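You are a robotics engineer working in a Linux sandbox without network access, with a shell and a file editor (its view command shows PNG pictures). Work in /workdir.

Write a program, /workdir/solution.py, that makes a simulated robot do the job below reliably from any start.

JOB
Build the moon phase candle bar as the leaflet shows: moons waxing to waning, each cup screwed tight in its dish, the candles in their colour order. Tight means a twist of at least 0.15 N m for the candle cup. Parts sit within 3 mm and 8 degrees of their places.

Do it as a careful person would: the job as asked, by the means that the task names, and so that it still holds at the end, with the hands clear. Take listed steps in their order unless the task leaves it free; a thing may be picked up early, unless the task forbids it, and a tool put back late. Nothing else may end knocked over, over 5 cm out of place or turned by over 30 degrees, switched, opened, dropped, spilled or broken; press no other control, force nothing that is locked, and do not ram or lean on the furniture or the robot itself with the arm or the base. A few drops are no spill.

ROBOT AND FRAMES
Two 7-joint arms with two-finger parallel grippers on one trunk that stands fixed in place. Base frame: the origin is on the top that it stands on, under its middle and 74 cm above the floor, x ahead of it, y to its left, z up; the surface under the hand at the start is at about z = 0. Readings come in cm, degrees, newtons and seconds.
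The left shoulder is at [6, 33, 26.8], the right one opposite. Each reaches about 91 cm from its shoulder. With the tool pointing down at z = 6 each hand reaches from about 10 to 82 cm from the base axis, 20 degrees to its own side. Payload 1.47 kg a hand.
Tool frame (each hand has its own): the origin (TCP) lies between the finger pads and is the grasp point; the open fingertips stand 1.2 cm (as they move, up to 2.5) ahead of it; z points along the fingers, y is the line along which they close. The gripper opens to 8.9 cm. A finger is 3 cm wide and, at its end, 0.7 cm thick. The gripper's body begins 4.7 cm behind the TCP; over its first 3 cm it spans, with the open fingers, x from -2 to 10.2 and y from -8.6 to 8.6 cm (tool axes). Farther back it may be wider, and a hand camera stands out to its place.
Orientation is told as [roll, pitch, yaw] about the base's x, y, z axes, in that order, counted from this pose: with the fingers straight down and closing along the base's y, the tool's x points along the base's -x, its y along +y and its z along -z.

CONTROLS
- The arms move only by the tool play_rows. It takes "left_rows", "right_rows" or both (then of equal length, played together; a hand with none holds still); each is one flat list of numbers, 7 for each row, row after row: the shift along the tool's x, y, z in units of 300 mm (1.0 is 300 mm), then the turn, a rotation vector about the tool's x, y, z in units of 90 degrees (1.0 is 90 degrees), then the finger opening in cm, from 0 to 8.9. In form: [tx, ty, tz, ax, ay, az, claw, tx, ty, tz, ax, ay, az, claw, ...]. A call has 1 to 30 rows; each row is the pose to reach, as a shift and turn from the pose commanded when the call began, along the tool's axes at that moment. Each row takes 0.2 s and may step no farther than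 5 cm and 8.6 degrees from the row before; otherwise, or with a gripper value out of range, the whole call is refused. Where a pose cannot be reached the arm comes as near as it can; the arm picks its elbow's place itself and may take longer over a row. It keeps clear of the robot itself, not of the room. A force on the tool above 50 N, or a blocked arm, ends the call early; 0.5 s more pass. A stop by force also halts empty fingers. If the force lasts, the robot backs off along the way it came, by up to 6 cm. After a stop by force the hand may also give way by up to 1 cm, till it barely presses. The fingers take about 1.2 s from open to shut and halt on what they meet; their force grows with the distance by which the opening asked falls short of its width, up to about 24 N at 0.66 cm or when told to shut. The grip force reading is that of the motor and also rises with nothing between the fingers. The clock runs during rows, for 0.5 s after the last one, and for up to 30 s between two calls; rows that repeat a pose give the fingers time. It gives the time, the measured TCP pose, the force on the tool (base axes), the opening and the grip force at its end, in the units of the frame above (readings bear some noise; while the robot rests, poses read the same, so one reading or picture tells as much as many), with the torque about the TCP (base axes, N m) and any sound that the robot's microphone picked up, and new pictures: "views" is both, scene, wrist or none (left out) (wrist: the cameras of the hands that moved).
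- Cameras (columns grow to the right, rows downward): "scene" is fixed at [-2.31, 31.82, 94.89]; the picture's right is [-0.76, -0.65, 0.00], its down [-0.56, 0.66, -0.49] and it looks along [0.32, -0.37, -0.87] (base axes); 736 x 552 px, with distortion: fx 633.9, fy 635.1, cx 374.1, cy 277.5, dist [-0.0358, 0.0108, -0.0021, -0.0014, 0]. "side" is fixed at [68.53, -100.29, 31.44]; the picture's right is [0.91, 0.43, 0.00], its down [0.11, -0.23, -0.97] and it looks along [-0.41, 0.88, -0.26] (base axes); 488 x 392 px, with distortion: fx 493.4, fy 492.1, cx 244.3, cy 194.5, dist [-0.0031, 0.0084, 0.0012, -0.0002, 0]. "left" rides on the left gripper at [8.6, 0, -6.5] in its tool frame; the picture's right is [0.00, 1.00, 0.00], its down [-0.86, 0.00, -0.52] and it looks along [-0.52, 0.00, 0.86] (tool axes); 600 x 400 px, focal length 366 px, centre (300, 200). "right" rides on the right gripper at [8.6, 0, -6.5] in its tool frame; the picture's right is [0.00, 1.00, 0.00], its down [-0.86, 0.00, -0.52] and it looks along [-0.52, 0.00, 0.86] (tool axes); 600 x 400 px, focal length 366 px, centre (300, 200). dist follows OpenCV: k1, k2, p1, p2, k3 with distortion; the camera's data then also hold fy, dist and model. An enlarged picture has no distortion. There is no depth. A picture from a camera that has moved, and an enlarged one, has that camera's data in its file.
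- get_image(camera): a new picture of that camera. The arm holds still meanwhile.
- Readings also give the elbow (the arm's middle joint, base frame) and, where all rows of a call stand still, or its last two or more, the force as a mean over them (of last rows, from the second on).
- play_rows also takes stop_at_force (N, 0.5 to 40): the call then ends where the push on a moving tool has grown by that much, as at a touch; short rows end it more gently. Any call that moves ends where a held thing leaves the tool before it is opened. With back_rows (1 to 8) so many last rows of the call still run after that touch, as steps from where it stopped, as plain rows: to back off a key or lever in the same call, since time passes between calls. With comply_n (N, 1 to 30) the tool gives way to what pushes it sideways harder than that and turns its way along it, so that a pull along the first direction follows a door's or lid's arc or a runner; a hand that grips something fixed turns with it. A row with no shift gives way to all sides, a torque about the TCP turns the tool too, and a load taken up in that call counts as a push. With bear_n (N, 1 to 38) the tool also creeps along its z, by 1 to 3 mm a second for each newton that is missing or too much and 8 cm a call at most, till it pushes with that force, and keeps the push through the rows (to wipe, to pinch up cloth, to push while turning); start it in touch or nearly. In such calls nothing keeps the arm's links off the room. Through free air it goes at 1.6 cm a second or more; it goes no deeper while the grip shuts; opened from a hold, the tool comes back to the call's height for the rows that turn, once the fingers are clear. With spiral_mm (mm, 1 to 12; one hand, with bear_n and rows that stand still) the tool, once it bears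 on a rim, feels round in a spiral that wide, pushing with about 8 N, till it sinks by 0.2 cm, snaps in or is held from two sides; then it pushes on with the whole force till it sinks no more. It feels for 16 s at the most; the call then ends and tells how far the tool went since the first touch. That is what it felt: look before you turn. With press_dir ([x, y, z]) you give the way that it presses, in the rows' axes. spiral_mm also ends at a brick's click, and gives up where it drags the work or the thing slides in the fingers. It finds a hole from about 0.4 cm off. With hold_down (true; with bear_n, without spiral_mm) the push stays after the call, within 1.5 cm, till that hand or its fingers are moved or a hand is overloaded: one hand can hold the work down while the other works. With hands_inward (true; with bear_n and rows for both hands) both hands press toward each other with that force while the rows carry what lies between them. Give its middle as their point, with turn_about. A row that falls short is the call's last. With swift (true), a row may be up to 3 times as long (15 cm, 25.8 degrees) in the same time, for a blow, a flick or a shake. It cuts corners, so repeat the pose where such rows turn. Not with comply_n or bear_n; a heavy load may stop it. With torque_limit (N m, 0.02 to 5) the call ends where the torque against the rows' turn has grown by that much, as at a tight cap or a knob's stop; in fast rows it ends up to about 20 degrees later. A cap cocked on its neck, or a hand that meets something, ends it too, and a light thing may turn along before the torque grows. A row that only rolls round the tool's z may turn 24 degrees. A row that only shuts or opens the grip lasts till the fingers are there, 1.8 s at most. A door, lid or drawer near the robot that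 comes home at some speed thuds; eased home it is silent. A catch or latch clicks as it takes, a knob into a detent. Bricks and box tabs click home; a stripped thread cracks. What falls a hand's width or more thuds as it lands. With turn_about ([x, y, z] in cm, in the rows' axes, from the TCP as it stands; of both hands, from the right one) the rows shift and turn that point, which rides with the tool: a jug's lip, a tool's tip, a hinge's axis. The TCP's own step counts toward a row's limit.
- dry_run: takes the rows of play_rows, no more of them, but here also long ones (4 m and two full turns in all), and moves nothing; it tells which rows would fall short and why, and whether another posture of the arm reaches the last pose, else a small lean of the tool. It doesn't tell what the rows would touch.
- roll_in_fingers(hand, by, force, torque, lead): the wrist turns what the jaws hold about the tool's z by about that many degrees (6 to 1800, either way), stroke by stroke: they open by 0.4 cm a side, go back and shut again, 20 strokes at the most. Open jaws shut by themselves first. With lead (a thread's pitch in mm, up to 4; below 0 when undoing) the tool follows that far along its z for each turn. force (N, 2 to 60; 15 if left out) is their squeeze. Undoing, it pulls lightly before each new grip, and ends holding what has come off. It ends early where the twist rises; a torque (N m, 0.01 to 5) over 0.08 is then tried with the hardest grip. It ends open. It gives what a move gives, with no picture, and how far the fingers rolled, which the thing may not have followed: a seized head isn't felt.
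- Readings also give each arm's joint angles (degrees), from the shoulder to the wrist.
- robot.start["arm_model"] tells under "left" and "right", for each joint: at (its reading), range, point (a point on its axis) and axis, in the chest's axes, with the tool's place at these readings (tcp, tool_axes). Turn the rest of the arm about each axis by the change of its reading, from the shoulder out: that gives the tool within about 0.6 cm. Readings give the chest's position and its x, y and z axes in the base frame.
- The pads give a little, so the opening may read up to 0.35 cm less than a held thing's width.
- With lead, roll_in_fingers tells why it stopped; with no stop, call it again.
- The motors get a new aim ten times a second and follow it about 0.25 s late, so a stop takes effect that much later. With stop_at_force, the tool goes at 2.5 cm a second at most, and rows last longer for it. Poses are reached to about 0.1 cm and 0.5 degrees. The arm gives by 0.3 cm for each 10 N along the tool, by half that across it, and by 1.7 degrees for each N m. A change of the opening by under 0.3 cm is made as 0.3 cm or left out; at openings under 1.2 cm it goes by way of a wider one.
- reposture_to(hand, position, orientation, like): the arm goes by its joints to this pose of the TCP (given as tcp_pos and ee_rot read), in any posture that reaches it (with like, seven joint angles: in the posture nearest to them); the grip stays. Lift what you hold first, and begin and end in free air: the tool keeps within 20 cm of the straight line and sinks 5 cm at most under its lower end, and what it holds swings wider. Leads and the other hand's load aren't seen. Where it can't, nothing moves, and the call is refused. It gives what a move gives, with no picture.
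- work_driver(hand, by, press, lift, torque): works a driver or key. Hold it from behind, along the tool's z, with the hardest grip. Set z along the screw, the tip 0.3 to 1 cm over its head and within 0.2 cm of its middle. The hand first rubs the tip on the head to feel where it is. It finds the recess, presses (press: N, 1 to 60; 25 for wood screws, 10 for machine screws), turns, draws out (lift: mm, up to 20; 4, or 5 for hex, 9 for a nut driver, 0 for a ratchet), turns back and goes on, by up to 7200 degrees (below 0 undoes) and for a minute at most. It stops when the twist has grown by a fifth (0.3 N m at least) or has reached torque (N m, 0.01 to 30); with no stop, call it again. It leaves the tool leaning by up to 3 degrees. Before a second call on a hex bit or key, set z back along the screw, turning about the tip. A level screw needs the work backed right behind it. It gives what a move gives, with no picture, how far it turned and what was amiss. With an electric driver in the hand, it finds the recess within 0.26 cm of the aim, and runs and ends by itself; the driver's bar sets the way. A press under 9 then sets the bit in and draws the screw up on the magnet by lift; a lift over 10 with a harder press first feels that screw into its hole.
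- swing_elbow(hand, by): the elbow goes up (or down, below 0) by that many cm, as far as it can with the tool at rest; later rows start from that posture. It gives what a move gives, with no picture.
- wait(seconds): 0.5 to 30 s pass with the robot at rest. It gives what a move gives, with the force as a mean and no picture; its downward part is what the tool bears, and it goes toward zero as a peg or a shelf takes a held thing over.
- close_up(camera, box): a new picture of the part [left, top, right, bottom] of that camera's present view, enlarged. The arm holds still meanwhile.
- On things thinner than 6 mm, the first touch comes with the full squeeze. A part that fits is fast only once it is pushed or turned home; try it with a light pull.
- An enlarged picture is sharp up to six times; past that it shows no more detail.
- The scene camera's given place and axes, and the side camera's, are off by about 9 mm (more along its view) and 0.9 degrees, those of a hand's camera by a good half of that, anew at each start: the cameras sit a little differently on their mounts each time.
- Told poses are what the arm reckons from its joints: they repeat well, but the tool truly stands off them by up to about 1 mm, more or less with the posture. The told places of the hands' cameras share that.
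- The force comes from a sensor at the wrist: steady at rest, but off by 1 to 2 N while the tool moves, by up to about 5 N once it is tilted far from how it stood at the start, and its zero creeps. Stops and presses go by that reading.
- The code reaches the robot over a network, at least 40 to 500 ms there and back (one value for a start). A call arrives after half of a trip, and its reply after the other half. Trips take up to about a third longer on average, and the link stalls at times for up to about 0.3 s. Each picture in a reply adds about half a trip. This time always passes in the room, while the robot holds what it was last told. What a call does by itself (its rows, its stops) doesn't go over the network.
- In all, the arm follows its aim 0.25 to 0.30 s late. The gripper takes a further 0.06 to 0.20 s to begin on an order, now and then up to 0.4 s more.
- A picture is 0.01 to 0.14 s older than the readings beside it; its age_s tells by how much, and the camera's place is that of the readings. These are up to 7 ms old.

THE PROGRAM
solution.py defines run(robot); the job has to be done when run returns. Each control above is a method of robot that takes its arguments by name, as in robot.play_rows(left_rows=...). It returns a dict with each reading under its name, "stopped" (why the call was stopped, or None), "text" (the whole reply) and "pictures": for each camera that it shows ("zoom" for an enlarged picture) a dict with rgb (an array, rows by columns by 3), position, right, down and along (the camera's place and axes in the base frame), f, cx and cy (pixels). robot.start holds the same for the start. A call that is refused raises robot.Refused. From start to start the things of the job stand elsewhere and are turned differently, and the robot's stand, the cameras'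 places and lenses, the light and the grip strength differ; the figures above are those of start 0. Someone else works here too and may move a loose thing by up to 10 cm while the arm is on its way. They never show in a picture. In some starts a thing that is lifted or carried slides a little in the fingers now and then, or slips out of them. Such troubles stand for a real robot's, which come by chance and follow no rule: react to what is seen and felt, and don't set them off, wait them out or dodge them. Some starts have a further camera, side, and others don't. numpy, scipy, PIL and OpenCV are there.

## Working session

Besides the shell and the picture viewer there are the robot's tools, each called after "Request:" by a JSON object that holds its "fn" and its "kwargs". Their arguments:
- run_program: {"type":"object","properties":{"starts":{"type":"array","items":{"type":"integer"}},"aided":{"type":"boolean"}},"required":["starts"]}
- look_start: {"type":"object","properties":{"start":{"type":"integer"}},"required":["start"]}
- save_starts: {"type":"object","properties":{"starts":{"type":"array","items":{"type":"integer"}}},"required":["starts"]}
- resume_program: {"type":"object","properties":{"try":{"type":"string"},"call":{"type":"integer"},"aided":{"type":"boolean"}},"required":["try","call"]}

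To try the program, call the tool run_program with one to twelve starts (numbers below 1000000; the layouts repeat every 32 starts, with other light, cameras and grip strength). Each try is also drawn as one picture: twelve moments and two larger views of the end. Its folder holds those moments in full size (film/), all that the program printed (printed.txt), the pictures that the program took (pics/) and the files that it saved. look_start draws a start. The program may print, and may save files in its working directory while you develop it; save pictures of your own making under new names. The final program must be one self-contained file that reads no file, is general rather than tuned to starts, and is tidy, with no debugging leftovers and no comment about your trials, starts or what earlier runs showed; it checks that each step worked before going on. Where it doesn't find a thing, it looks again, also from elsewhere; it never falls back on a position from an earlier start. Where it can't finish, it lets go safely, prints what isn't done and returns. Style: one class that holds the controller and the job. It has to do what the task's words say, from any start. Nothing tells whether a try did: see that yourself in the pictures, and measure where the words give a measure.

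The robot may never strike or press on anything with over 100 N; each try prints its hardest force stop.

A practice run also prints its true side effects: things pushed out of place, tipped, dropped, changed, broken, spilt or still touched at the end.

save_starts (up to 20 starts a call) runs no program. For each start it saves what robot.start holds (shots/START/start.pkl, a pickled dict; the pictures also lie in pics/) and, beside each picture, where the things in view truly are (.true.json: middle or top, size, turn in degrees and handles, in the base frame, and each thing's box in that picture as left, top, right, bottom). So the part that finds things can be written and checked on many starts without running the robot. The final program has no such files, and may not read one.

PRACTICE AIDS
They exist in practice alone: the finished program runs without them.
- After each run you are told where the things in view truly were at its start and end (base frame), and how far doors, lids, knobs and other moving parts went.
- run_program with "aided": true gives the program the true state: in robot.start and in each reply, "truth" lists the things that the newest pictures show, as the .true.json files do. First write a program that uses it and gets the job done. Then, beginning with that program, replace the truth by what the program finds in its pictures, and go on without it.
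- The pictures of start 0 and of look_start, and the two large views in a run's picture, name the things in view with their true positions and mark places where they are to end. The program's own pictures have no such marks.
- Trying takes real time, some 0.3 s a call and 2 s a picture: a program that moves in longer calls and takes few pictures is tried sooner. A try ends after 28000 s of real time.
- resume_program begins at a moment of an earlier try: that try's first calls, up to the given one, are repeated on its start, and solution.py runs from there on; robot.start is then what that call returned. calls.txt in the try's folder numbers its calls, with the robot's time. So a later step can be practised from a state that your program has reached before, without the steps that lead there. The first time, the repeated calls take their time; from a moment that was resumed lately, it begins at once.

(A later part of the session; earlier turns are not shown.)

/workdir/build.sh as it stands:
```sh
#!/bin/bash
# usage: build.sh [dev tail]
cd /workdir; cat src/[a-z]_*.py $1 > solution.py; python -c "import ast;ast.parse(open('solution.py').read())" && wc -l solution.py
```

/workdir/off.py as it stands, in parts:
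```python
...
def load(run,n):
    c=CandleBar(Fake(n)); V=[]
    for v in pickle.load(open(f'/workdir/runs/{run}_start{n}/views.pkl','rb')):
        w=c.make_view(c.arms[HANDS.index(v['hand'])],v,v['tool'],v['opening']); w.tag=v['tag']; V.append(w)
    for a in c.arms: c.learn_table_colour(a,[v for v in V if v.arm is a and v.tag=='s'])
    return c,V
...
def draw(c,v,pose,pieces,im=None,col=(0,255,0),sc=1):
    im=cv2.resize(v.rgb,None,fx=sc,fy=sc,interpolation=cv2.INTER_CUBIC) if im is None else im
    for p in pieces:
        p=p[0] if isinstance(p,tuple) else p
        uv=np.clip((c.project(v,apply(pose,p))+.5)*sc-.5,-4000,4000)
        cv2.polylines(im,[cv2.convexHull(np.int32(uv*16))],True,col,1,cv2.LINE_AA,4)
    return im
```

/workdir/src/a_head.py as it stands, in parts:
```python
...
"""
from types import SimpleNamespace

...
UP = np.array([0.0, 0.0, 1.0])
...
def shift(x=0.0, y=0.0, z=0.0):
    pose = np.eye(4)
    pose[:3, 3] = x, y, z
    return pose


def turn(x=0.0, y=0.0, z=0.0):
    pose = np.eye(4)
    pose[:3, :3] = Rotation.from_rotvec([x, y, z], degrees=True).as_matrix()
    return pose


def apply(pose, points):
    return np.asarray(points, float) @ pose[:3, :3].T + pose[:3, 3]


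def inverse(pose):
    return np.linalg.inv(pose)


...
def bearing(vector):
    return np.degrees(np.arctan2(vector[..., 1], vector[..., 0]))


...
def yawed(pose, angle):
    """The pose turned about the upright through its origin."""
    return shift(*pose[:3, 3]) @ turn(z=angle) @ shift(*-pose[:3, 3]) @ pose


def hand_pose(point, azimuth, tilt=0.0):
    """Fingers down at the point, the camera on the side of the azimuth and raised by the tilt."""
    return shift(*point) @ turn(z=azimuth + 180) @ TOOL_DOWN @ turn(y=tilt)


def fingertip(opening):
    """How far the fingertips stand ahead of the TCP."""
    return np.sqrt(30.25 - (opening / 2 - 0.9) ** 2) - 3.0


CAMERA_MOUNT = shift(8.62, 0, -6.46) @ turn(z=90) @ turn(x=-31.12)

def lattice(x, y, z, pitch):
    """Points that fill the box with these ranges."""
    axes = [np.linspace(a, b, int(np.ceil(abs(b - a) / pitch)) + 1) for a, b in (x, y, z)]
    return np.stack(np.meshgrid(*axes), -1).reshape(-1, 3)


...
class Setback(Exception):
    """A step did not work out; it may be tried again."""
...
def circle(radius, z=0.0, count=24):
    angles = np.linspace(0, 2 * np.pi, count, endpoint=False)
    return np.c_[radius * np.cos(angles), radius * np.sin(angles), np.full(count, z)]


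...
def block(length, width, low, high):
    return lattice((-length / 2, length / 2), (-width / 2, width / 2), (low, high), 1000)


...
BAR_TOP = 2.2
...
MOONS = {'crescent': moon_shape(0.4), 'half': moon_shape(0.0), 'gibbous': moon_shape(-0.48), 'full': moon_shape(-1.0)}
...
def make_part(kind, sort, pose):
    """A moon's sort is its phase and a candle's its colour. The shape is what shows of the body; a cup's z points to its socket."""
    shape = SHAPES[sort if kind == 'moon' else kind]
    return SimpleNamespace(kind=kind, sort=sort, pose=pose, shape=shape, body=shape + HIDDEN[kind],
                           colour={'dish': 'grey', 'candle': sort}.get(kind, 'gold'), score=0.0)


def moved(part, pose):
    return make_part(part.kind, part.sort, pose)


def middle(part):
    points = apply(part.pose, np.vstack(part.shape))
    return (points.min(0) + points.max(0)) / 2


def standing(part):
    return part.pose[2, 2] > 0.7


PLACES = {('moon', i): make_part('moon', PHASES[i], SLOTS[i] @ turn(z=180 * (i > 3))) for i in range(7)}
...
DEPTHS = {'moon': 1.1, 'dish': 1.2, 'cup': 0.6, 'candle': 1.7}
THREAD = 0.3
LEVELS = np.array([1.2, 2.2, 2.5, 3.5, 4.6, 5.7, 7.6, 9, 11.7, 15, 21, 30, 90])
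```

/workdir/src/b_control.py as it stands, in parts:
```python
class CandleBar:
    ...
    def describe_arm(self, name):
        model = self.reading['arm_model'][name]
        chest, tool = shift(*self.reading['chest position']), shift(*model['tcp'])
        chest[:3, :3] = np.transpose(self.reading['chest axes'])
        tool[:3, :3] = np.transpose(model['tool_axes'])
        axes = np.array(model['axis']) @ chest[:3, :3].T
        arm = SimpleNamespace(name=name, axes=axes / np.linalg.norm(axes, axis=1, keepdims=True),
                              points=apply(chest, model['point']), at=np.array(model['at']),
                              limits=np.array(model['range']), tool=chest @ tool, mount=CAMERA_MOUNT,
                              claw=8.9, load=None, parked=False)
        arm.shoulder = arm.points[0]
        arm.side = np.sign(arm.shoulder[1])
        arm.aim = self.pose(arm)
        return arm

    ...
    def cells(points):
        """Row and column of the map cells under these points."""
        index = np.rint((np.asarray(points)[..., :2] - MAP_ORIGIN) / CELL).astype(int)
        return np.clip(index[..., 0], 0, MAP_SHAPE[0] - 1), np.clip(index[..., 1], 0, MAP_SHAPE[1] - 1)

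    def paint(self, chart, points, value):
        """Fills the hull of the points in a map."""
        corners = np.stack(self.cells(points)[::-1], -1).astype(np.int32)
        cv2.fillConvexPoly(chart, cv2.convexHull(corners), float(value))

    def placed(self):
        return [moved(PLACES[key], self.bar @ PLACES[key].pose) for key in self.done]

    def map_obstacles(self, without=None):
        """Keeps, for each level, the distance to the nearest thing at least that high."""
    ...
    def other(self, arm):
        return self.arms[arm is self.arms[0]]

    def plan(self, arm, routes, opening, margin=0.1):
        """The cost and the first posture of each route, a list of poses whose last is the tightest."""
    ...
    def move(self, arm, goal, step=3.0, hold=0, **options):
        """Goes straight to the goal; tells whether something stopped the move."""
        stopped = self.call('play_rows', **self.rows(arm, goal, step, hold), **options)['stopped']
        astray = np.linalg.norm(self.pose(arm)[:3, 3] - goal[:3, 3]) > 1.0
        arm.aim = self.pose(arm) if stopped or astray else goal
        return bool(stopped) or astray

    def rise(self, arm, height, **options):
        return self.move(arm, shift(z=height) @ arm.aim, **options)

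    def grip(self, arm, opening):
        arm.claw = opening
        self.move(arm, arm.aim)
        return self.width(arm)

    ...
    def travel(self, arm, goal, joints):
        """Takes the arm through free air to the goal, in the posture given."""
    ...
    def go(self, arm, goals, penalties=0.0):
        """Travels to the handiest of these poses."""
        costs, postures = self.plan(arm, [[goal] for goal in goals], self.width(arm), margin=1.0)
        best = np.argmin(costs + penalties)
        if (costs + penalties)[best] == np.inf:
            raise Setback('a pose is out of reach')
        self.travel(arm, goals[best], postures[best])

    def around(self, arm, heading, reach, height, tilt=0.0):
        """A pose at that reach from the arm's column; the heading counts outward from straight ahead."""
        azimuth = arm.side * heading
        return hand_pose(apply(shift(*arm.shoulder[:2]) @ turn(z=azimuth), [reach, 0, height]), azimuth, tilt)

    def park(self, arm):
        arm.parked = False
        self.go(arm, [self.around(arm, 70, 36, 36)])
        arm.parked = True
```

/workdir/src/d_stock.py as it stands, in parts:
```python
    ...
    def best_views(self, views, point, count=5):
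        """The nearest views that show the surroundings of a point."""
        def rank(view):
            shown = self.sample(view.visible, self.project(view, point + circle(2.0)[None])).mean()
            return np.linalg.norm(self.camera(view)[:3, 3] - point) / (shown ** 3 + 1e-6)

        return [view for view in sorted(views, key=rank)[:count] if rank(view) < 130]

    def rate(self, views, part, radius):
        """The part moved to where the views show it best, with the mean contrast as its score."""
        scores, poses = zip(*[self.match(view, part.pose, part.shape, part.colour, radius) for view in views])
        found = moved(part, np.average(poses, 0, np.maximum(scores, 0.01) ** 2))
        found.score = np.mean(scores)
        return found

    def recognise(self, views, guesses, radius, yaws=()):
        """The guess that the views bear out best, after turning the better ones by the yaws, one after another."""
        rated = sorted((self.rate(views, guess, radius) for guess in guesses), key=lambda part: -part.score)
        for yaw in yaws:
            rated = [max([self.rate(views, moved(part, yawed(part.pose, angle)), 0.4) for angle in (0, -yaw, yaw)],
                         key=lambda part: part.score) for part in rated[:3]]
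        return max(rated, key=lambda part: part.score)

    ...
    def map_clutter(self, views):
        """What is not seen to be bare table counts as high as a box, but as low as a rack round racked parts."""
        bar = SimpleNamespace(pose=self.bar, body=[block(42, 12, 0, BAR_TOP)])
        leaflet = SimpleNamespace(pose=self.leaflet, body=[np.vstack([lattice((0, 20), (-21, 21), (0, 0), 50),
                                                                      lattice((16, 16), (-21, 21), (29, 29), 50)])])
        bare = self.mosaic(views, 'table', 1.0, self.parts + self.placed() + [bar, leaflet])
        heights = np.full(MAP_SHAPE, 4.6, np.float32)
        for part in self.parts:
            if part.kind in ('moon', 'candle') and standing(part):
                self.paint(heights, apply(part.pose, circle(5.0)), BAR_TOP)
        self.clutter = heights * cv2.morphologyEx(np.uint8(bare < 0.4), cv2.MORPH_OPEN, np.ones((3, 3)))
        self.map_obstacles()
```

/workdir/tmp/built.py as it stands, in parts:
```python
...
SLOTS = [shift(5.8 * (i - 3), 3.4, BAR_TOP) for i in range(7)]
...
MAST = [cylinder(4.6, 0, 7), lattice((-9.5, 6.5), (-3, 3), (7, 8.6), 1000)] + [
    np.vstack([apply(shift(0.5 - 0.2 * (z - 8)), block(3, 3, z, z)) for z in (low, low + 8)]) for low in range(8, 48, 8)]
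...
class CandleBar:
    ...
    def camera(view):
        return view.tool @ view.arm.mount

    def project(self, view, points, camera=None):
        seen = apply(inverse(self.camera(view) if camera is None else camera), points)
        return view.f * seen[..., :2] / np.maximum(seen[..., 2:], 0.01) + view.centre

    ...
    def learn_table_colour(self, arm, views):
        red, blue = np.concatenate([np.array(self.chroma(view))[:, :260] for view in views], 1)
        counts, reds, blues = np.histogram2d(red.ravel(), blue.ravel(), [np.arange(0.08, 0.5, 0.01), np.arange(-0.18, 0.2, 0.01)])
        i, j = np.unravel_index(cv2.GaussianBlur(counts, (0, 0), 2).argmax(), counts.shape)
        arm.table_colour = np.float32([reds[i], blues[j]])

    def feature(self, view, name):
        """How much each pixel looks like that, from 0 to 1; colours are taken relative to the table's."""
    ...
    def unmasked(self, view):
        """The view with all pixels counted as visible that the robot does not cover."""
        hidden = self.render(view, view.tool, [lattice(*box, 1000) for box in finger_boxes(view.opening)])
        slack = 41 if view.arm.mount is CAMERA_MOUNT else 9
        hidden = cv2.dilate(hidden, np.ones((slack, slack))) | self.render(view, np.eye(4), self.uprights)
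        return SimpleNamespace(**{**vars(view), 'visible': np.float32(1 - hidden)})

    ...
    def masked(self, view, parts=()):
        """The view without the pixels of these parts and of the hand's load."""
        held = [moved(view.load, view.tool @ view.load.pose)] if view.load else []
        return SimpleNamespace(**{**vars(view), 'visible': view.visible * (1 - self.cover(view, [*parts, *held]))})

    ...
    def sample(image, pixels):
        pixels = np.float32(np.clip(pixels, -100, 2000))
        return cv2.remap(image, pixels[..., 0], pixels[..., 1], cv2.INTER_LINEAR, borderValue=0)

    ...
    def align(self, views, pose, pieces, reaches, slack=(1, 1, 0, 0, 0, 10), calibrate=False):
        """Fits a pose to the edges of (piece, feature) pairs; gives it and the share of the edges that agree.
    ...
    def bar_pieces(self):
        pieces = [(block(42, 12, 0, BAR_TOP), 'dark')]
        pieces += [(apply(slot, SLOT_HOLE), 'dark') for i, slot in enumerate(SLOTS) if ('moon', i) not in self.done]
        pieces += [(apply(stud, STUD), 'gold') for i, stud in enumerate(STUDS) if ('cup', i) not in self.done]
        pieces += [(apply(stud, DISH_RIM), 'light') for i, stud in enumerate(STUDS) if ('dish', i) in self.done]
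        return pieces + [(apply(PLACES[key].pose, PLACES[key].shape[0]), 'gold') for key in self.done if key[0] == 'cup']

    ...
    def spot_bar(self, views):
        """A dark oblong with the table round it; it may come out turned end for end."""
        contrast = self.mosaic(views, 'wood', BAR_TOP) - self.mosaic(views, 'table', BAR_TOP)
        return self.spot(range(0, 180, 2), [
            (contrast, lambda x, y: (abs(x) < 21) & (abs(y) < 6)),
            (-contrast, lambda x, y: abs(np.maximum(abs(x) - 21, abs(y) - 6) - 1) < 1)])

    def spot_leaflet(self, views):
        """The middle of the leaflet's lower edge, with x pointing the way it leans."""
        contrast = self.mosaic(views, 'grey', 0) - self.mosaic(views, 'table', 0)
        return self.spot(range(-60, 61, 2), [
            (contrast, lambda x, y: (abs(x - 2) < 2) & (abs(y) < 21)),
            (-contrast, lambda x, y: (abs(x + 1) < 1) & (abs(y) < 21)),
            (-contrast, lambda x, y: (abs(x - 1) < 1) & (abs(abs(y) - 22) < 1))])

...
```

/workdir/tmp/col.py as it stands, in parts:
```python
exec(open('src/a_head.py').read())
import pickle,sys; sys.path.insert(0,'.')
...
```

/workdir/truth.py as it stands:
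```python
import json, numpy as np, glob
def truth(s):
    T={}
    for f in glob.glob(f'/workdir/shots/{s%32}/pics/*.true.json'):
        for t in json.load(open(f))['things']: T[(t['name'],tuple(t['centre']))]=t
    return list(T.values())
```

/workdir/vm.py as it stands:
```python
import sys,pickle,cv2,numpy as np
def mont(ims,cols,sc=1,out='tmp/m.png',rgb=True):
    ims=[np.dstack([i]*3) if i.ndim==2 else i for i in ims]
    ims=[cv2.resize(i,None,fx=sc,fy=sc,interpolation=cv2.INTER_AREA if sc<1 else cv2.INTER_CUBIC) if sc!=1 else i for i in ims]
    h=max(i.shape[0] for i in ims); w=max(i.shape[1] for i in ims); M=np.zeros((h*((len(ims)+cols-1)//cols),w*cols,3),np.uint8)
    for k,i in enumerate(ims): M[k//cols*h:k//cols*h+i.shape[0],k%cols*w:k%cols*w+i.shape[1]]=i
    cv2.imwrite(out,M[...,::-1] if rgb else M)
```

View /workdir/tmp/m.png

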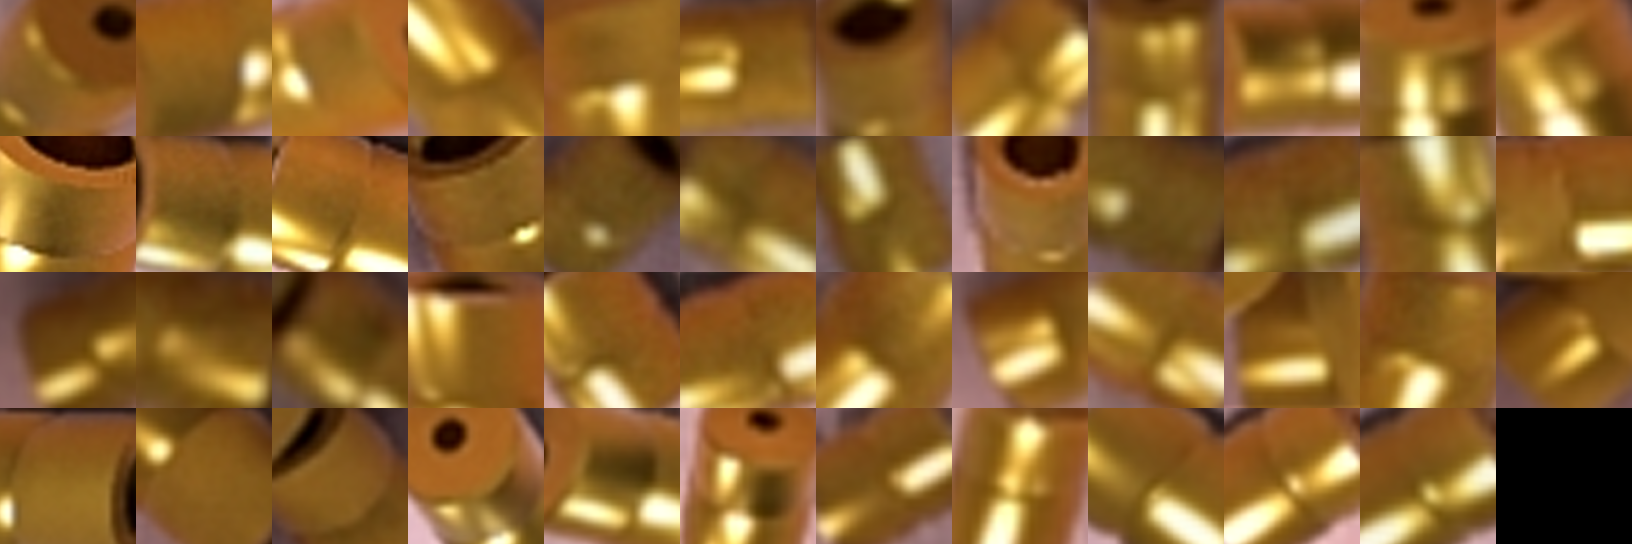

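```bash
cd /workdir; python - <<'E'
s=open('src/d_stock.py').read()
s=s.replace('''                self.paint(heights, apply(part.pose, circle(5.0)), BAR_TOP)
''','''                self.paint(heights, apply(part.pose, circle(5.5)), BAR_TOP)
                self.paint(bare, apply(part.pose, block(6, 4.6, 0, 0) if part.kind == 'moon' else circle(2.6)), 0)
''')
open('src/d_stock.py','w').write(s)
s=open('src/a_head.py').read()
s=s.replace('''THREAD = 0.3
''','''WIDTHS = {'moon': 0.8, 'dish': 5.2, 'cup': 2.4, 'candle': 1.3}
THREAD = 0.3
HOVER = 7.0
SPARE = 1.7
''')
s=s.replace('''CAMERA_MOUNT =''','''def pinch(point, azimuth, tilt, width, floor):
    """The tool pose that has the point between the pads and the fingers' lowest corner at the floor's height."""
    side, lean, height = (1 if tilt >= 0 else -1), np.radians(abs(tilt) + 1e-6), point[2] - floor
    behind = (min(height / np.tan(lean), 3 / np.cos(lean) - height * np.tan(lean)) - height * np.tan(lean)) / 2
    corner = apply(shift(*point) @ turn(z=azimuth), [-side * behind, 0, -height])
    return hand_pose(corner, azimuth, tilt) @ shift(1.5 * side, 0, -fingertip(width))


CAMERA_MOUNT =''')
open('src/a_head.py','w').write(s)
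E
cat > src/e_survey.py <<'E'

    # ------------------------------------------------------------------ looking round

    def look_from(self, arm, choices):
        """One view for each (poses, penalties) pair of which the arm can reach a pose."""
        views = []
        for poses, penalties in choices:
            try:
                self.go(arm, poses, penalties)
                views.append(self.look(arm))
            except Setback:
                continue
        return views

    def sweep(self, arm):
        """Views from high up, all round the arm's column; no two sweeps running look from the same places."""
        arm.sweeps += 1
        stations = [(95, 34), (60, 46), (28, 36), (0, 48), (-30, 40), (-65, 38)]
        if arm.sweeps % 2 == 0:
            stations = [(115, 40), (75, 33), (42, 50), (10, 35), (-20, 52), (-50, 34)]
        if not arm.parked:
            stations.reverse()
        return self.look_from(arm, [([self.around(arm, heading + aside, reach, 42, 18) for aside in (0, -8, 8)], [0, 1, 1])
                                    for heading, reach in stations])

    def circle_bar(self, arm):
        """Views of the bar from all sides and from two heights."""
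        places, outward = np.arange(-18, 19, 6), bearing(self.bar[:3, 3] - arm.shoulder)
        return self.look_from(arm, [([hand_pose(apply(self.bar, [x, 0, (15, 26)[k % 2]]), outward + 45 * k - 157) for x in places],
                                     0.05 * abs(places - (-12, 12, 12, -12)[k % 4])) for k in range(8)])

    def get_bearings(self):
        """Finds the bar and the leaflet, calibrates the hand cameras and takes stock."""
        self.clutter[:] = LEVELS[-4]
        self.clutter[self.cells([52, 0])[0]:] = LEVELS[-2]
        self.map_obstacles()
        self.park(self.arms[1])
        views = []
        for _ in range(3):
            for arm in self.arms:
                views += self.sweep(arm)
                self.learn_table_colour(arm, [view for view in views if view.arm is arm])
            (bar_score, bar), (leaflet_score, leaflet) = self.spot_bar(views), self.spot_leaflet(views)
            if min(bar_score, leaflet_score) > 0.4:
                break
        else:
            raise Setback('the bar or the leaflet is not in sight')
        self.bar, self.leaflet = bar, leaflet
        self.clutter[:] = LEVELS[-5]
        self.map_obstacles()
        fits = []
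        for arm in self.arms[::-1]:
            views += self.circle_bar(arm)
            fits.append(self.calibrate(self.best_views([view for view in views if view.arm is arm], self.bar[:3, 3], 11), self.bar))
        self.bar, agreement = max(fits, key=lambda fit: fit[1])
        if agreement < 0.3:
            raise Setback('the cameras cannot be calibrated on the bar')
        views = [self.unmasked(view) for view in views]
        self.leaflet = self.spot_leaflet(views)[1]
        self.take_stock(views)

    def survey(self):
        """Looks over the whole table afresh."""
        views = [view for arm in sorted(self.arms, key=lambda arm: arm.parked) for view in self.sweep(arm)]
        self.take_stock(views)

    def peer(self, arm, part, azimuths):
        """A slanting view of a part from one of these sides."""
        point, poses, penalties = middle(part), [], []
        for azimuth, aside, tilt, back in product(azimuths, (0, -20, 20), (-22, -8), (10, 17)):
            poses.append(hand_pose(point, azimuth + aside, tilt) @ shift(z=-back))
            sight = np.linspace(point, (poses[-1] @ arm.mount)[:3, 3], 20)[3:]
            hidden = self.room(np.c_[sight, np.ones(len(sight))]).min() < 0
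            penalties.append(3 * hidden + 0.05 * abs(aside) + 0.05 * tilt + 0.05 * back)
        self.go(arm, poses, np.array(penalties))
        return self.look(arm)

    def socket_shows(self, view, pose):
        """Whether the end of a cup that the pose's z points to has the wide, dark hole."""
        inner, outer = (np.median(self.sample(self.feature(view, 'light'), self.project(view, apply(pose, circle(radius, 1.55)))[None]))
                        for radius in (0.5, 1.0))
        return inner < 0.6 * outer

    def sight(self, view, guesses, radius, yaws=()):
        """The best of the guesses, fitted closely to one view."""
        part = self.recognise([view], guesses, radius, yaws)
        if part.score < 0.4:
            raise Setback(f'the {part.kind} is not where it was')
        outline = [np.vstack(part.shape[1:]), part.shape[0]] if part.kind == 'moon' else part.shape
        flat = shift(*part.pose[:3, 3]) @ turn(z=bearing(part.pose[:3, 1]) - 90)
        pieces = [(apply(inverse(flat) @ part.pose, piece), part.colour) for piece in outline]
        fitted, _ = self.align([view], flat, pieces, (4, 3, 2), (0.3, 0.3, 0, 0, 0, 3 * bool(yaws)))
        return moved(part, fitted @ inverse(flat) @ part.pose)

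    def inspect(self, arm, part):
        """Settles a moon's phase by its face, and which end of a lying cup is the socket."""
        if part.kind == 'moon':
            view = self.peer(arm, part, bearing(part.pose[:3, 1]) + np.array([0, 180]))
            found = self.sight(view, [make_part('moon', phase, part.pose @ turn(z=yaw)) for phase in MOONS for yaw in (0, 180)], 1.5)
        else:
            view = self.peer(arm, part, bearing(part.pose[:3, 2]) + np.array([0, 180]))
            found = self.sight(view, [moved(part, yawed(part.pose, yaw)) for yaw in range(0, 180, 15)], 1.5, (5, 2))
            if (inverse(found.pose) @ self.camera(view))[2, 3] < 0:
                found.pose = found.pose @ turn(y=180)
            if not self.socket_shows(view, found.pose):
                found.pose = found.pose @ turn(y=180)
        vars(part).update(vars(found), known=True)

    def sight_bar(self, view):
        """Corrects the bar's pose from a close view."""
        view = self.masked(view, [part for part in self.placed() if part.kind in ('moon', 'candle')])
        bar, agreement = self.align([view], self.bar, self.bar_pieces(), (8, 4, 2, 2))
        if agreement < 0.25:
            raise Setback('the bar is not where it was')
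        self.bar = bar
E
cat > src/f_job.py <<'E'

    # ------------------------------------------------------------------ planning a transfer

    @staticmethod
    def grasps(part):
        """Families of tool poses that take the part; within a family it comes to sit alike in the hand."""
        width, axis = WIDTHS[part.kind], part.pose[:3, 2]
        if abs(axis[2]) > 0.7:
            height, floor = {'moon': (3.6, 1.8), 'dish': (0.7, 0.25), 'cup': (0.75, -0.1), 'candle': (8.0, 5.9)}[part.kind]
            point = apply(part.pose, [{'crescent': 1, 'half': 1, 'gibbous': 0.6}.get(part.sort, 0), 0, 0]) + height * UP
            yaw = bearing(part.pose[:3, 0])
            for tilt in (0, 20, -20, 35, -35):
                for azimuths in ([yaw], [yaw + 180]) if part.kind == 'moon' else [range(0, 360, 15)]:
                    yield tilt, [pinch(point, azimuth, tilt, width, part.pose[2, 3] + floor) for azimuth in azimuths]
        else:
            for tilt, yaw, along in [(55, 180, 0.94), (-35, 0, 0.94), (65, 180, 0.94), (-25, 0, 0.94),
                                     *product((0, 25, -20), (0, 180), [0])]:
                point = apply(part.pose, [0, 0, along])
                yield abs(tilt) % 35, [pinch(point, bearing(axis) + yaw, tilt, width, point[2] - width / 2 + 0.1)]

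    @staticmethod
    def in_hand(part, grasp):
        """The part in the tool's frame; a round one is given the turn that lays its y along the tool's."""
        pose = inverse(grasp) @ part.pose
        return moved(part, pose if part.kind == 'moon' else pose @ turn(z=bearing(pose[1]) - 90))

    def plan_setting(self, arm, load, goals, screwed):
        """The cost, the posture above and the tool pose for setting a load down at the handiest goal."""
        seats = [goal @ inverse(load.pose) for goal in goals]
        seats = [seat for seat in seats if seat[2, 2] < (-0.97 if screwed else -0.35)]
        if not seats:
            return np.inf, None, None
        routes = [[shift(z=HOVER) @ seat, seat @ shift(z=-HOVER)] + [seat @ turn(z=roll) for roll in (-120, -60) if screwed] + [seat]
                  for seat in seats]
        costs, postures = self.plan(arm, routes, WIDTHS[load.kind] + SPARE)
        return costs.min(), postures[costs.argmin()], seats[costs.argmin()]

    def plan_transfer(self, arms, part, goals, screwed=False):
        """The cheapest way for one of the arms to take the part to one of the goal poses."""
        best = SimpleNamespace(cost=np.inf)
        for arm, (tilt, grasps) in product(arms, list(self.grasps(part))):
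            extra = 0.04 * abs(tilt) + 0.5 * arm.parked
            if extra >= best.cost:
                continue
            routes = [[grasp @ shift(z=-HOVER), shift(z=HOVER) @ grasp, grasp] for grasp in grasps]
            costs, postures = self.plan(arm, routes, WIDTHS[part.kind] + SPARE)
            grasp, cost = grasps[costs.argmin()], costs.min() + extra
            if cost < best.cost:
                cost += self.plan_setting(arm, self.in_hand(part, grasp), goals, screwed)[0]
            if cost < best.cost:
                best = SimpleNamespace(cost=cost, arm=arm, grasp=grasp, posture=postures[costs.argmin()], goals=goals)
        return best

    @staticmethod
    def variants(part):
        """The poses that differ only by the part's symmetry."""
        step = 15 if part.kind != 'moon' else 180 if part.sort == 'full' else 360
        return [yawed(part.pose, yaw) for yaw in range(0, 360, step)]

    def free_spots(self, near):
        """Roomy places on the table, the handier first."""
        points = lattice((4, 60), (-60, 60), (0, 0), 2)
        room = self.levels[0][1][self.cells(points)]
        reaches = np.linalg.norm(points[:, None, :2] - [arm.shoulder[:2] for arm in self.arms], axis=2)
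        costs = (np.maximum(0, 9 - room) + 0.2 * np.maximum(0, 28 - reaches.min(1))
                 + 0.05 * np.linalg.norm(points[:, None] - near, axis=2).sum(1))
        spots = []
        for index in np.argsort(costs):
            if room[index] > 3.5 and len(spots) < 20 and all(np.linalg.norm(points[index] - spot) > 7 for spot in spots):
                spots.append(points[index])
        return [shift(*spot) for spot in spots]

    def plan_staging(self, part, target):
        """A transfer to a free spot: upright if it can then go on to its target, else lying where there is more room."""
        spots, options = self.free_spots([middle(part), middle(target)]), []
        for spot in spots:
            staged = moved(part, spot @ shift(z=1.55 * (part.kind == 'cup')))
            transfer = self.plan_transfer(self.arms, part, self.variants(staged))
            if transfer.cost < np.inf:
                transfer.cost += self.plan_transfer(self.arms, staged, self.variants(target), part.kind == 'cup').cost
            options += [transfer] * int(transfer.cost < np.inf)
            if len(options) == 3:
                break
        for spot in spots[:6] if part.kind == 'cup' and not options else []:
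            lying = [spot @ shift(z=1.2) @ turn(z=yaw) @ turn(y=pitch) for yaw in range(0, 360, 15) for pitch in (90, -90)]
            options.append(self.plan_transfer(self.arms, part, lying))
        return min(options, key=lambda option: option.cost, default=SimpleNamespace(cost=np.inf))

    # ------------------------------------------------------------------ handling

    def check_hold(self, arm):
        if abs(self.width(arm) - WIDTHS[arm.load.kind]) > 0.4:
            kind, arm.load = arm.load.kind, None
            raise Setback(f'the {kind} is not in the hand')

    def take(self, part, transfer):
        arm, hold = transfer.arm, inverse(part.pose) @ transfer.grasp
        self.grip(arm, WIDTHS[part.kind] + SPARE)
        self.travel(arm, transfer.grasp @ shift(z=-HOVER), transfer.posture)
        found = self.sight(self.look(arm), [part], 1.5, (3,) if part.kind == 'moon' or not standing(part) else ())
        if part.kind == 'moon':
            found.pose = found.pose @ shift(x=(inverse(found.pose) @ part.pose)[0, 3])
        grasp = found.pose @ hold
        if self.move(arm, grasp @ shift(z=0.5 - HOVER), 1.0) or self.move(arm, grasp, 0.5, stop_at_force=5):
            raise Setback(f'the hand met something on its way to the {part.kind}')
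        self.grip(arm, max(0.0, WIDTHS[part.kind] - 0.8))
        arm.load = self.in_hand(found, grasp)
        self.check_hold(arm)
        self.parts = [other for other in self.parts if other is not part]
        self.rise(arm, HOVER, step=0.7)
        self.check_hold(arm)

    def carry(self, arm, goals, screwed=False):
        """Brings the load over the handiest goal and gives that goal."""
        cost, posture, seat = self.plan_setting(arm, arm.load, goals, screwed)
        if cost == np.inf:
            raise Setback(f'the {arm.load.kind} cannot be set down there')
        self.travel(arm, shift(z=HOVER) @ seat, posture)
        self.check_hold(arm)
        return seat @ arm.load.pose

    def lower(self, arm, seat, depth):
        """Lowers the load till it touches; tells how far above the seat it stays."""
        if not self.move(arm, shift(z=depth + 0.3) @ seat, 0.5, stop_at_force=5):
            self.move(arm, shift(z=-0.3) @ seat, 0.15, stop_at_force=3)
        self.check_hold(arm)
        return self.pose(arm)[2, 3] - seat[2, 3]

    def insert(self, arm, seat, depth):
        """Lowers the load into its place, and feels round for the way in when it lands on the rim."""
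        for offset in [np.zeros(3), *circle(0.1, count=4), *circle(0.2, count=8)]:
            if self.lower(arm, shift(*offset) @ seat, depth) < depth / 2:
                return
            self.rise(arm, 0.4)
        raise Setback(f'the {arm.load.kind} does not go into its place')

    def release(self, arm):
        self.grip(arm, WIDTHS[arm.load.kind] + SPARE)
        arm.load = None

    def withdraw(self, arm):
        self.move(arm, arm.aim @ shift(z=-HOVER), 1.0)

    def screw_tight(self, arm, seat):
        """Turns the cup that sits on its stud till the twist rises."""
        self.move(arm, seat)
        for _ in range(2):
            reply = self.call('roll_in_fingers', hand=arm.name, by=1500, force=20, torque=0.22, lead=1.0)
            arm.aim = self.pose(arm)
            if 'twist' in (reply['stopped'] or ''):
                break
        self.grip(arm, WIDTHS['cup'] + SPARE)
        if 'twist' not in (reply['stopped'] or ''):
            raise Setback('the cup does not tighten')

    def stage(self, part, transfer):
        """Moves a part to a free spot."""
        arm = transfer.arm
        self.take(part, transfer)
        goal = self.carry(arm, transfer.goals)
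        self.look(arm)
        if self.lower(arm, goal @ inverse(arm.load.pose), 0.5) > 0.6:
            raise Setback('the spot is not free')
        vars(part).update(pose=goal)
        self.release(arm)
        self.parts.append(part)
        self.withdraw(arm)

    def fit(self, arm, key):
        """Puts the load in its place on the bar and checks that it sits there."""
        kind, screwed = key[0], key[0] == 'cup'
        goal = self.carry(arm, self.variants(self.target(key)), screwed)
        goal = inverse(self.bar) @ goal
        self.sight_bar(self.look(arm))
        seat = shift(z=THREAD * screwed) @ self.bar @ goal @ inverse(arm.load.pose)
        self.insert(arm, seat, DEPTHS[kind])
        self.release(arm)
        if screwed:
            self.screw_tight(arm, seat)
        self.withdraw(arm)
        self.done.add(key)
        self.look(arm)

    # ------------------------------------------------------------------ the job

    def target(self, key):
        return moved(PLACES[key], self.bar @ PLACES[key].pose)

    def choose(self, key):
        """The loose part for a place: of the right sort, and as far left or right among its like as the place is."""
        target = self.target(key)
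        while True:
            alike = [part for part in self.parts if (part.kind, part.sort) == (target.kind, target.sort)]
            alike = alike or [part for part in self.parts if part.kind == target.kind == 'moon' and not part.known]
            if not alike:
                raise Setback(f'no {target.kind} for this place is in sight')
            rivals = [self.target(other) for other in PLACES if other not in self.done and PLACES[other].sort == target.sort and other[0] == key[0]]
            rank = sum(rival.pose[1, 3] < target.pose[1, 3] - 0.1 for rival in rivals)
            part = sorted(alike, key=lambda part: part.pose[1, 3])[min(rank, len(alike) - 1)]
            self.map_obstacles(part)
            if part.known or not (part.kind == 'moon' or not standing(part)):
                return part
            self.inspect(min(self.arms, key=lambda arm: np.linalg.norm(arm.shoulder - middle(part)) + 15 * arm.parked), part)

    def place(self, key):
        part, target = self.choose(key), self.target(key)
        for _ in range(4):
            self.map_obstacles(part)
            transfer = self.plan_transfer(self.arms, part, self.variants(target), key[0] == 'cup')
            if transfer.cost < np.inf:
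                self.take(part, transfer)
                return self.fit(transfer.arm, key)
            transfer = self.plan_staging(part, target)
            if transfer.cost == np.inf:
                break
            self.stage(part, transfer)
        raise Setback(f'no way was found to bring the {part.kind} to its place')

    def recover(self):
        """Brings the hands up, empty."""
        for arm in self.arms:
            if arm.load:
                raise Setback('holding')
            if not arm.parked and self.pose(arm)[2, 3] < 20:
                self.grip(arm, min(8.9, max(arm.claw, self.width(arm) + SPARE)))
                self.withdraw(arm)
        self.map_obstacles()

    def build(self):
        self.get_bearings()
        for key in PLACES:
            for attempt in range(4):
                try:
                    if attempt:
                        self.survey()
                    self.place(key)
                    break
                except Setback as setback:
                    print(f'{key[0]} {key[1] + 1}: {setback}')
                    self.recover()
        self.map_obstacles()
        for arm in self.arms:
            if not arm.parked:
                self.park(arm)
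E
sed -i 's/^from types import SimpleNamespace/from itertools import product\nfrom types import SimpleNamespace/' src/a_head.py
sed -i "s/get(kind, 'gold'), score=0.0)/get(kind, 'gold'), score=0.0, known=False)/" src/a_head.py
sed -i "s/claw=8.9, load=None, parked=False)/claw=8.9, load=None, parked=False, sweeps=0)/" src/b_control.py
python - <<'E'
s=open('/workdir/src/b_control.py').read()
s=s.replace("return [moved(PLACES[key], self.bar @ PLACES[key].pose) for key in self.done]","return [self.target(key) for key in self.done]")
s=s.replace("        best = np.argmin(costs + penalties)\n        if (costs + penalties)[best] == np.inf:","        best = np.argmin(costs + penalties)\n        if costs[best] == np.inf:")
open('/workdir/src/b_control.py','w').write(s)
E
cat > dev/log.py <<'E'


import pickle, time, sys, traceback
class Dev(CandleBar):
    saved, lines, n, step = [], [], 0, None
    def log(self, *a, show=False):
        s = '%d t%.0f %s ' % (self.n, self.reading['t'], self.step or '') + ' '.join(str(np.round(x, 2).tolist()) if isinstance(x, (np.ndarray, float, np.floating)) else str(x) for x in a)
        self.lines.append(s)
        if show: print(s)
    def call(self, control, **k):
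        try: r = super().call(control, **k)
        except self.robot.Refused as e:
            self.log('REFUSED', control, str(e)[:150]); raise
        self.n += 1
        if r.get('truth'): self.truth = r['truth']
        if r.get('stopped'):
            h = k.get('hand') or ('left' if 'left_rows' in k else 'right')
            self.log('stopped', control, r['stopped'][:70], np.array(r[h + '_tcp_pos']), 'F', np.array(r[h + '_ft_force']), 'w', r[h + '_grip_width'])
        snd = [l for l in r['text'].split('\n') if l.startswith('sound')]
        if snd: self.log(snd[0])
        if control == 'roll_in_fingers': self.log([l for l in r['text'].split('\n') if l.startswith(('fingers rolled', 'strokes'))], np.array(r[k['hand'] + '_tcp_pos']))
        return r
    def look(self, arm):
        self.truth = None
        v = super().look(arm)
        self.saved.append(dict(rgb=cv2.imencode('.png', v.rgb)[1], f=v.f, cx=v.centre[0] + .5, cy=v.centre[1] + .5, tool=v.tool, hand=arm.name, opening=v.opening,
            tag=sys._getframe(1).f_code.co_name, n=self.n, step=self.step, load=arm.load and (arm.load.kind, arm.load.sort, arm.load.pose), bar=self.bar, done=set(self.done), truth=self.truth,
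            parts=[(p.kind, p.sort, p.pose) for p in self.parts]))
        return v
    def calibrate(self, views, pose):
        r = super().calibrate(views, pose); self.log('calibrated', views[0].arm.name, len(views), 'agree', r[1], r[0][:2, 3], bearing(r[0][:3, 0])); return r
    def take_stock(self, views):
        t = time.time(); super().take_stock(views)
        self.log('stock', len(views), '%.0fs' % (time.time() - t), ' '.join('%s%s(%.0f,%.0f)%d' % (p.kind[:2], (p.sort or '')[:2], *middle(p)[:2], 100 * p.score) for p in self.parts))
    def sight(self, view, guesses, radius, yaws=()):
        try: p = super().sight(view, guesses, radius, yaws)
        except Setback: self.log('sight failed', self.recognise([view], guesses, radius, yaws).score); raise
        self.saved[-1]['found'] = (p.kind, p.sort, p.pose)
        self.log('sight', p.kind, p.sort, p.pose[:3, 3], 'd', (p.pose - guesses[0].pose)[:2, 3], 'score', self.rate([view], p, .3).score); return p
    def sight_bar(self, view):
        b = self.bar; super().sight_bar(view); d = inverse(b) @ self.bar
        self.saved[-1]['found'] = self.bar
        self.log('bar d', d[:2, 3], bearing(d[:3, 0]))
    def take(self, part, t):
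        self.log('take', t.arm.name, part.kind, part.sort, 'cost', t.cost, 'tilt', np.degrees(np.arcsin(t.grasp[2, 0])), 'q', t.posture.round().astype(int))
        super().take(part, t); self.log('held w', self.width(t.arm))
        if EXTRA: self.look(t.arm)
    def lower(self, arm, seat, depth):
        h = super().lower(arm, seat, depth); self.log('lower', h, 'F', np.array(self.reading[arm.name + '_ft_force'])); return h
    def find_way(self, arm, joints):
        w = super().find_way(arm, joints)
        if len(w) > 1: self.log('vias', len(w) - 1)
        return w
    def place(self, key):
        self.step = '%s%d' % key
        try: return super().place(key)
        except Setback as e: self.log('SETBACK', e); raise
EXTRA = True
def run(robot):
    c = Dev(robot); t = time.time()
    try: c.build()
    except Exception: print(traceback.format_exc()[-1200:])
    print('done', len(c.done), 'calls', c.n, 't', c.reading['t'], 'real %.0f' % (time.time() - t), 'cpu %.0f' % time.process_time())
    open('log.txt', 'w').write('\n'.join(c.lines) + '\n')
    pickle.dump(dict(views=c.saved, mounts=[a.mount for a in c.arms], colours=[getattr(a, 'table_colour', None) for a in c.arms], leaflet=c.leaflet, clutter=c.clutter.astype(np.float16)), open('views.pkl', 'wb'))
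E
./build.sh dev/log.py
cat > tmp/a2.py <<'E'
exec(open('/workdir/off.py').read())
cal=pickle.load(open('tmp/cal.pkl','rb'))
for n in map(int,sys.argv[1:]):
    c,V=load('015',n)
    for a in c.arms:
        if (n,a.name) in cal: a.mount,c.bar=cal[n,a.name]
    V=[c.unmasked(v) for v in V]
    sc,c.leaflet=c.spot_leaflet(V); c.take_stock(V)
    out=[]; t0=time.time()
    for key in PLACES:
        for p in c.parts: p.known=True
        try: part=c.choose(key)
        except Setback:
            cand=[p for p in c.parts if p.kind==key[0]]
            if not cand: out.append('none'); c.done.add(key); continue
            cand[0].sort=PLACES[key].sort; part=cand[0]
        tg=c.target(key); s='%s%d:'%(key[0][:2],key[1])
        for _ in range(4):
            c.map_obstacles(part)
            t=c.plan_transfer(c.arms,part,c.variants(tg),key[0]=='cup')
            if t.cost<np.inf: s+='%s%.0f/%.1f'%(t.arm.name[0],np.degrees(np.arcsin(t.grasp[2,0])),t.cost); break
            t=c.plan_staging(part,tg)
            if t.cost==np.inf: s+='FAIL'; break
            load_=c.in_hand(part,t.grasp); seat=c.plan_setting(t.arm,load_,t.goals,False)[2]; part.pose=seat@load_.pose
            s+='%s%.0f/%.1f>(%.0f,%.0f%s)'%(t.arm.name[0],np.degrees(np.arcsin(t.grasp[2,0])),t.cost,*part.pose[:2,3],'' if standing(part) else 'L')
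        out.append(s); c.parts=[p for p in c.parts if p is not part]; c.done.add(key)
    print(n,'%.0fs'%(time.time()-t0),' '.join(out))
E
python tmp/a2.py 0 3 & python tmp/a2.py 2 13; wait
```

```text
1234 solution.py
2 64s mo0:r0/1.6 mo1:r-20/2.1 mo2:l0/1.7 mo3:r0/3.0 mo4:FAIL mo5:FAIL mo6:l0/1.8 di0:r-20/0.8 di1:r0/1.9 di2:r0/0.0 di3:l-20/0.8 cu0:r-35/7.6>(42,-48)r0/4.7 cu1:r-25/6.3>(44,-34)r0/2.6 cu2:l-25/7.5>(28,14)l0/2.6 cu3:r-35/4.2>(28,24)r0/2.6 ca0:r0/0.8 ca1:r0/0.0 ca2:r0/0.0 ca3:r0/0.0
13 46s mo0:l0/2.1 mo1:r0/0.2 mo2:l0/1.3 mo3:l0/0.4 mo4:r20/2.5 mo5:r-20/1.4 mo6:r0/0.6 di0:l0/0.1 di1:r-20/3.2 di2:r0/2.2 di3:r-20/1.4 cu0:l0/0.0>(40,14L)r-25/7.7>(40,14)l0/2.6 cu1:r0/2.9>(24,0L)l-25/8.7>(16,0)r0/4.3 cu2:r25/6.6>(24,0L)r-35/6.0>(20,6)r0/4.3 cu3:FAIL ca0:r0/0.0 ca1:r-20/1.2 ca2:r-20/0.8 ca3:r-20/0.8
0 59s mo0:r0/0.6 mo1:l0/2.2 mo2:r0/1.8 mo3:l0/0.5 mo4:r0/1.1 mo5:r0/0.9 mo6:r0/0.6 di0:l0/0.0 di1:r0/2.0 di2:r-20/1.4 di3:r-20/1.8 cu0:r-35/4.8>(30,26)l0/2.6 cu1:r-25/6.6>(58,22)l0/2.6 cu2:r0/0.9>(48,-56L)r55/6.7>(48,-56)r0/2.6 cu3:r-20/0.8>(26,-52L)r-25/9.4>(30,-58)r0/4.7 ca0:l0/0.0 ca1:r0/0.0 ca2:l0/0.0 ca3:r-20/0.8
3 62s mo0:r-20/4.0 mo1:r-20/2.7 mo2:r-20/1.0 mo3:r35/6.3 mo4:FAIL mo5:l-35/1.9 mo6:r20/2.3 di0:r0/1.9 di1:r0/2.6 di2:l-20/2.2 di3:l0/4.0 cu0:r-25/11.5>(36,-54)r0/4.4 cu1:r-20/4.0>(40,-48L)r0/0.0>(52,-56L)r55/4.1>(40,-48)r0/2.6 cu2:l-35/4.3>(52,18)l0/2.6 cu3:l-20/2.6>(50,22L)r-35/3.9>(50,24)l0/2.6 ca0:r0/0.7 ca1:r0/0.0 ca2:r0/0.0 ca3:l0/0.0
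```

```bash
cd /workdir; cat > tmp/b.py <<'E'
exec(open('/workdir/off.py').read())
cal=pickle.load(open('tmp/cal.pkl','rb'))
ims=[]
for n in (2,3):
    c,V=load('015',n)
    for a in c.arms:
        if (n,a.name) in cal: a.mount,c.bar=cal[n,a.name]
    print(n,[apply(c.bar@s,[0,0,0])[:2].round(1).tolist() for s in SLOTS])
    V=[c.unmasked(v) for v in V]
    def inview(v):
        u=c.project(v,[4,0,8]); return 60<u[0]<540 and 40<u[1]<300 and apply(inverse(c.camera(v)),[4,0,8])[2]>3
    for v in sorted([v for v in V if inview(v)],key=lambda v:np.linalg.norm(c.camera(v)[:3,3]-[4,0,8]))[:3 if n==2 else 6]:
        ims.append(draw(c,v,np.eye(4),[u for u in MAST[:3] if apply(inverse(c.camera(v)),u)[:,2].min()>1])); print(c.camera(v)[:3,3])
mont(ims,3)
E
python tmp/b.py
```

```text
2 [[14.2, -22.3], [13.3, -16.6], [12.4, -10.8], [11.5, -5.1], [10.6, 0.6], [9.7, 6.3], [8.8, 12.1]]
[20.96 -3.95 34.54]
[21.14 -3.72 34.52]
[22.72 -0.21 34.04]
3 [[11.2, -22.2], [11.3, -16.4], [11.4, -10.6], [11.5, -4.8], [11.6, 1.0], [11.7, 6.8], [11.8, 12.6]]
[  9.91 -11.98  35.1 ]
[20.26 -3.95 35.17]
[22.27 -4.21 35.08]
[24.22  0.08 35.27]
```

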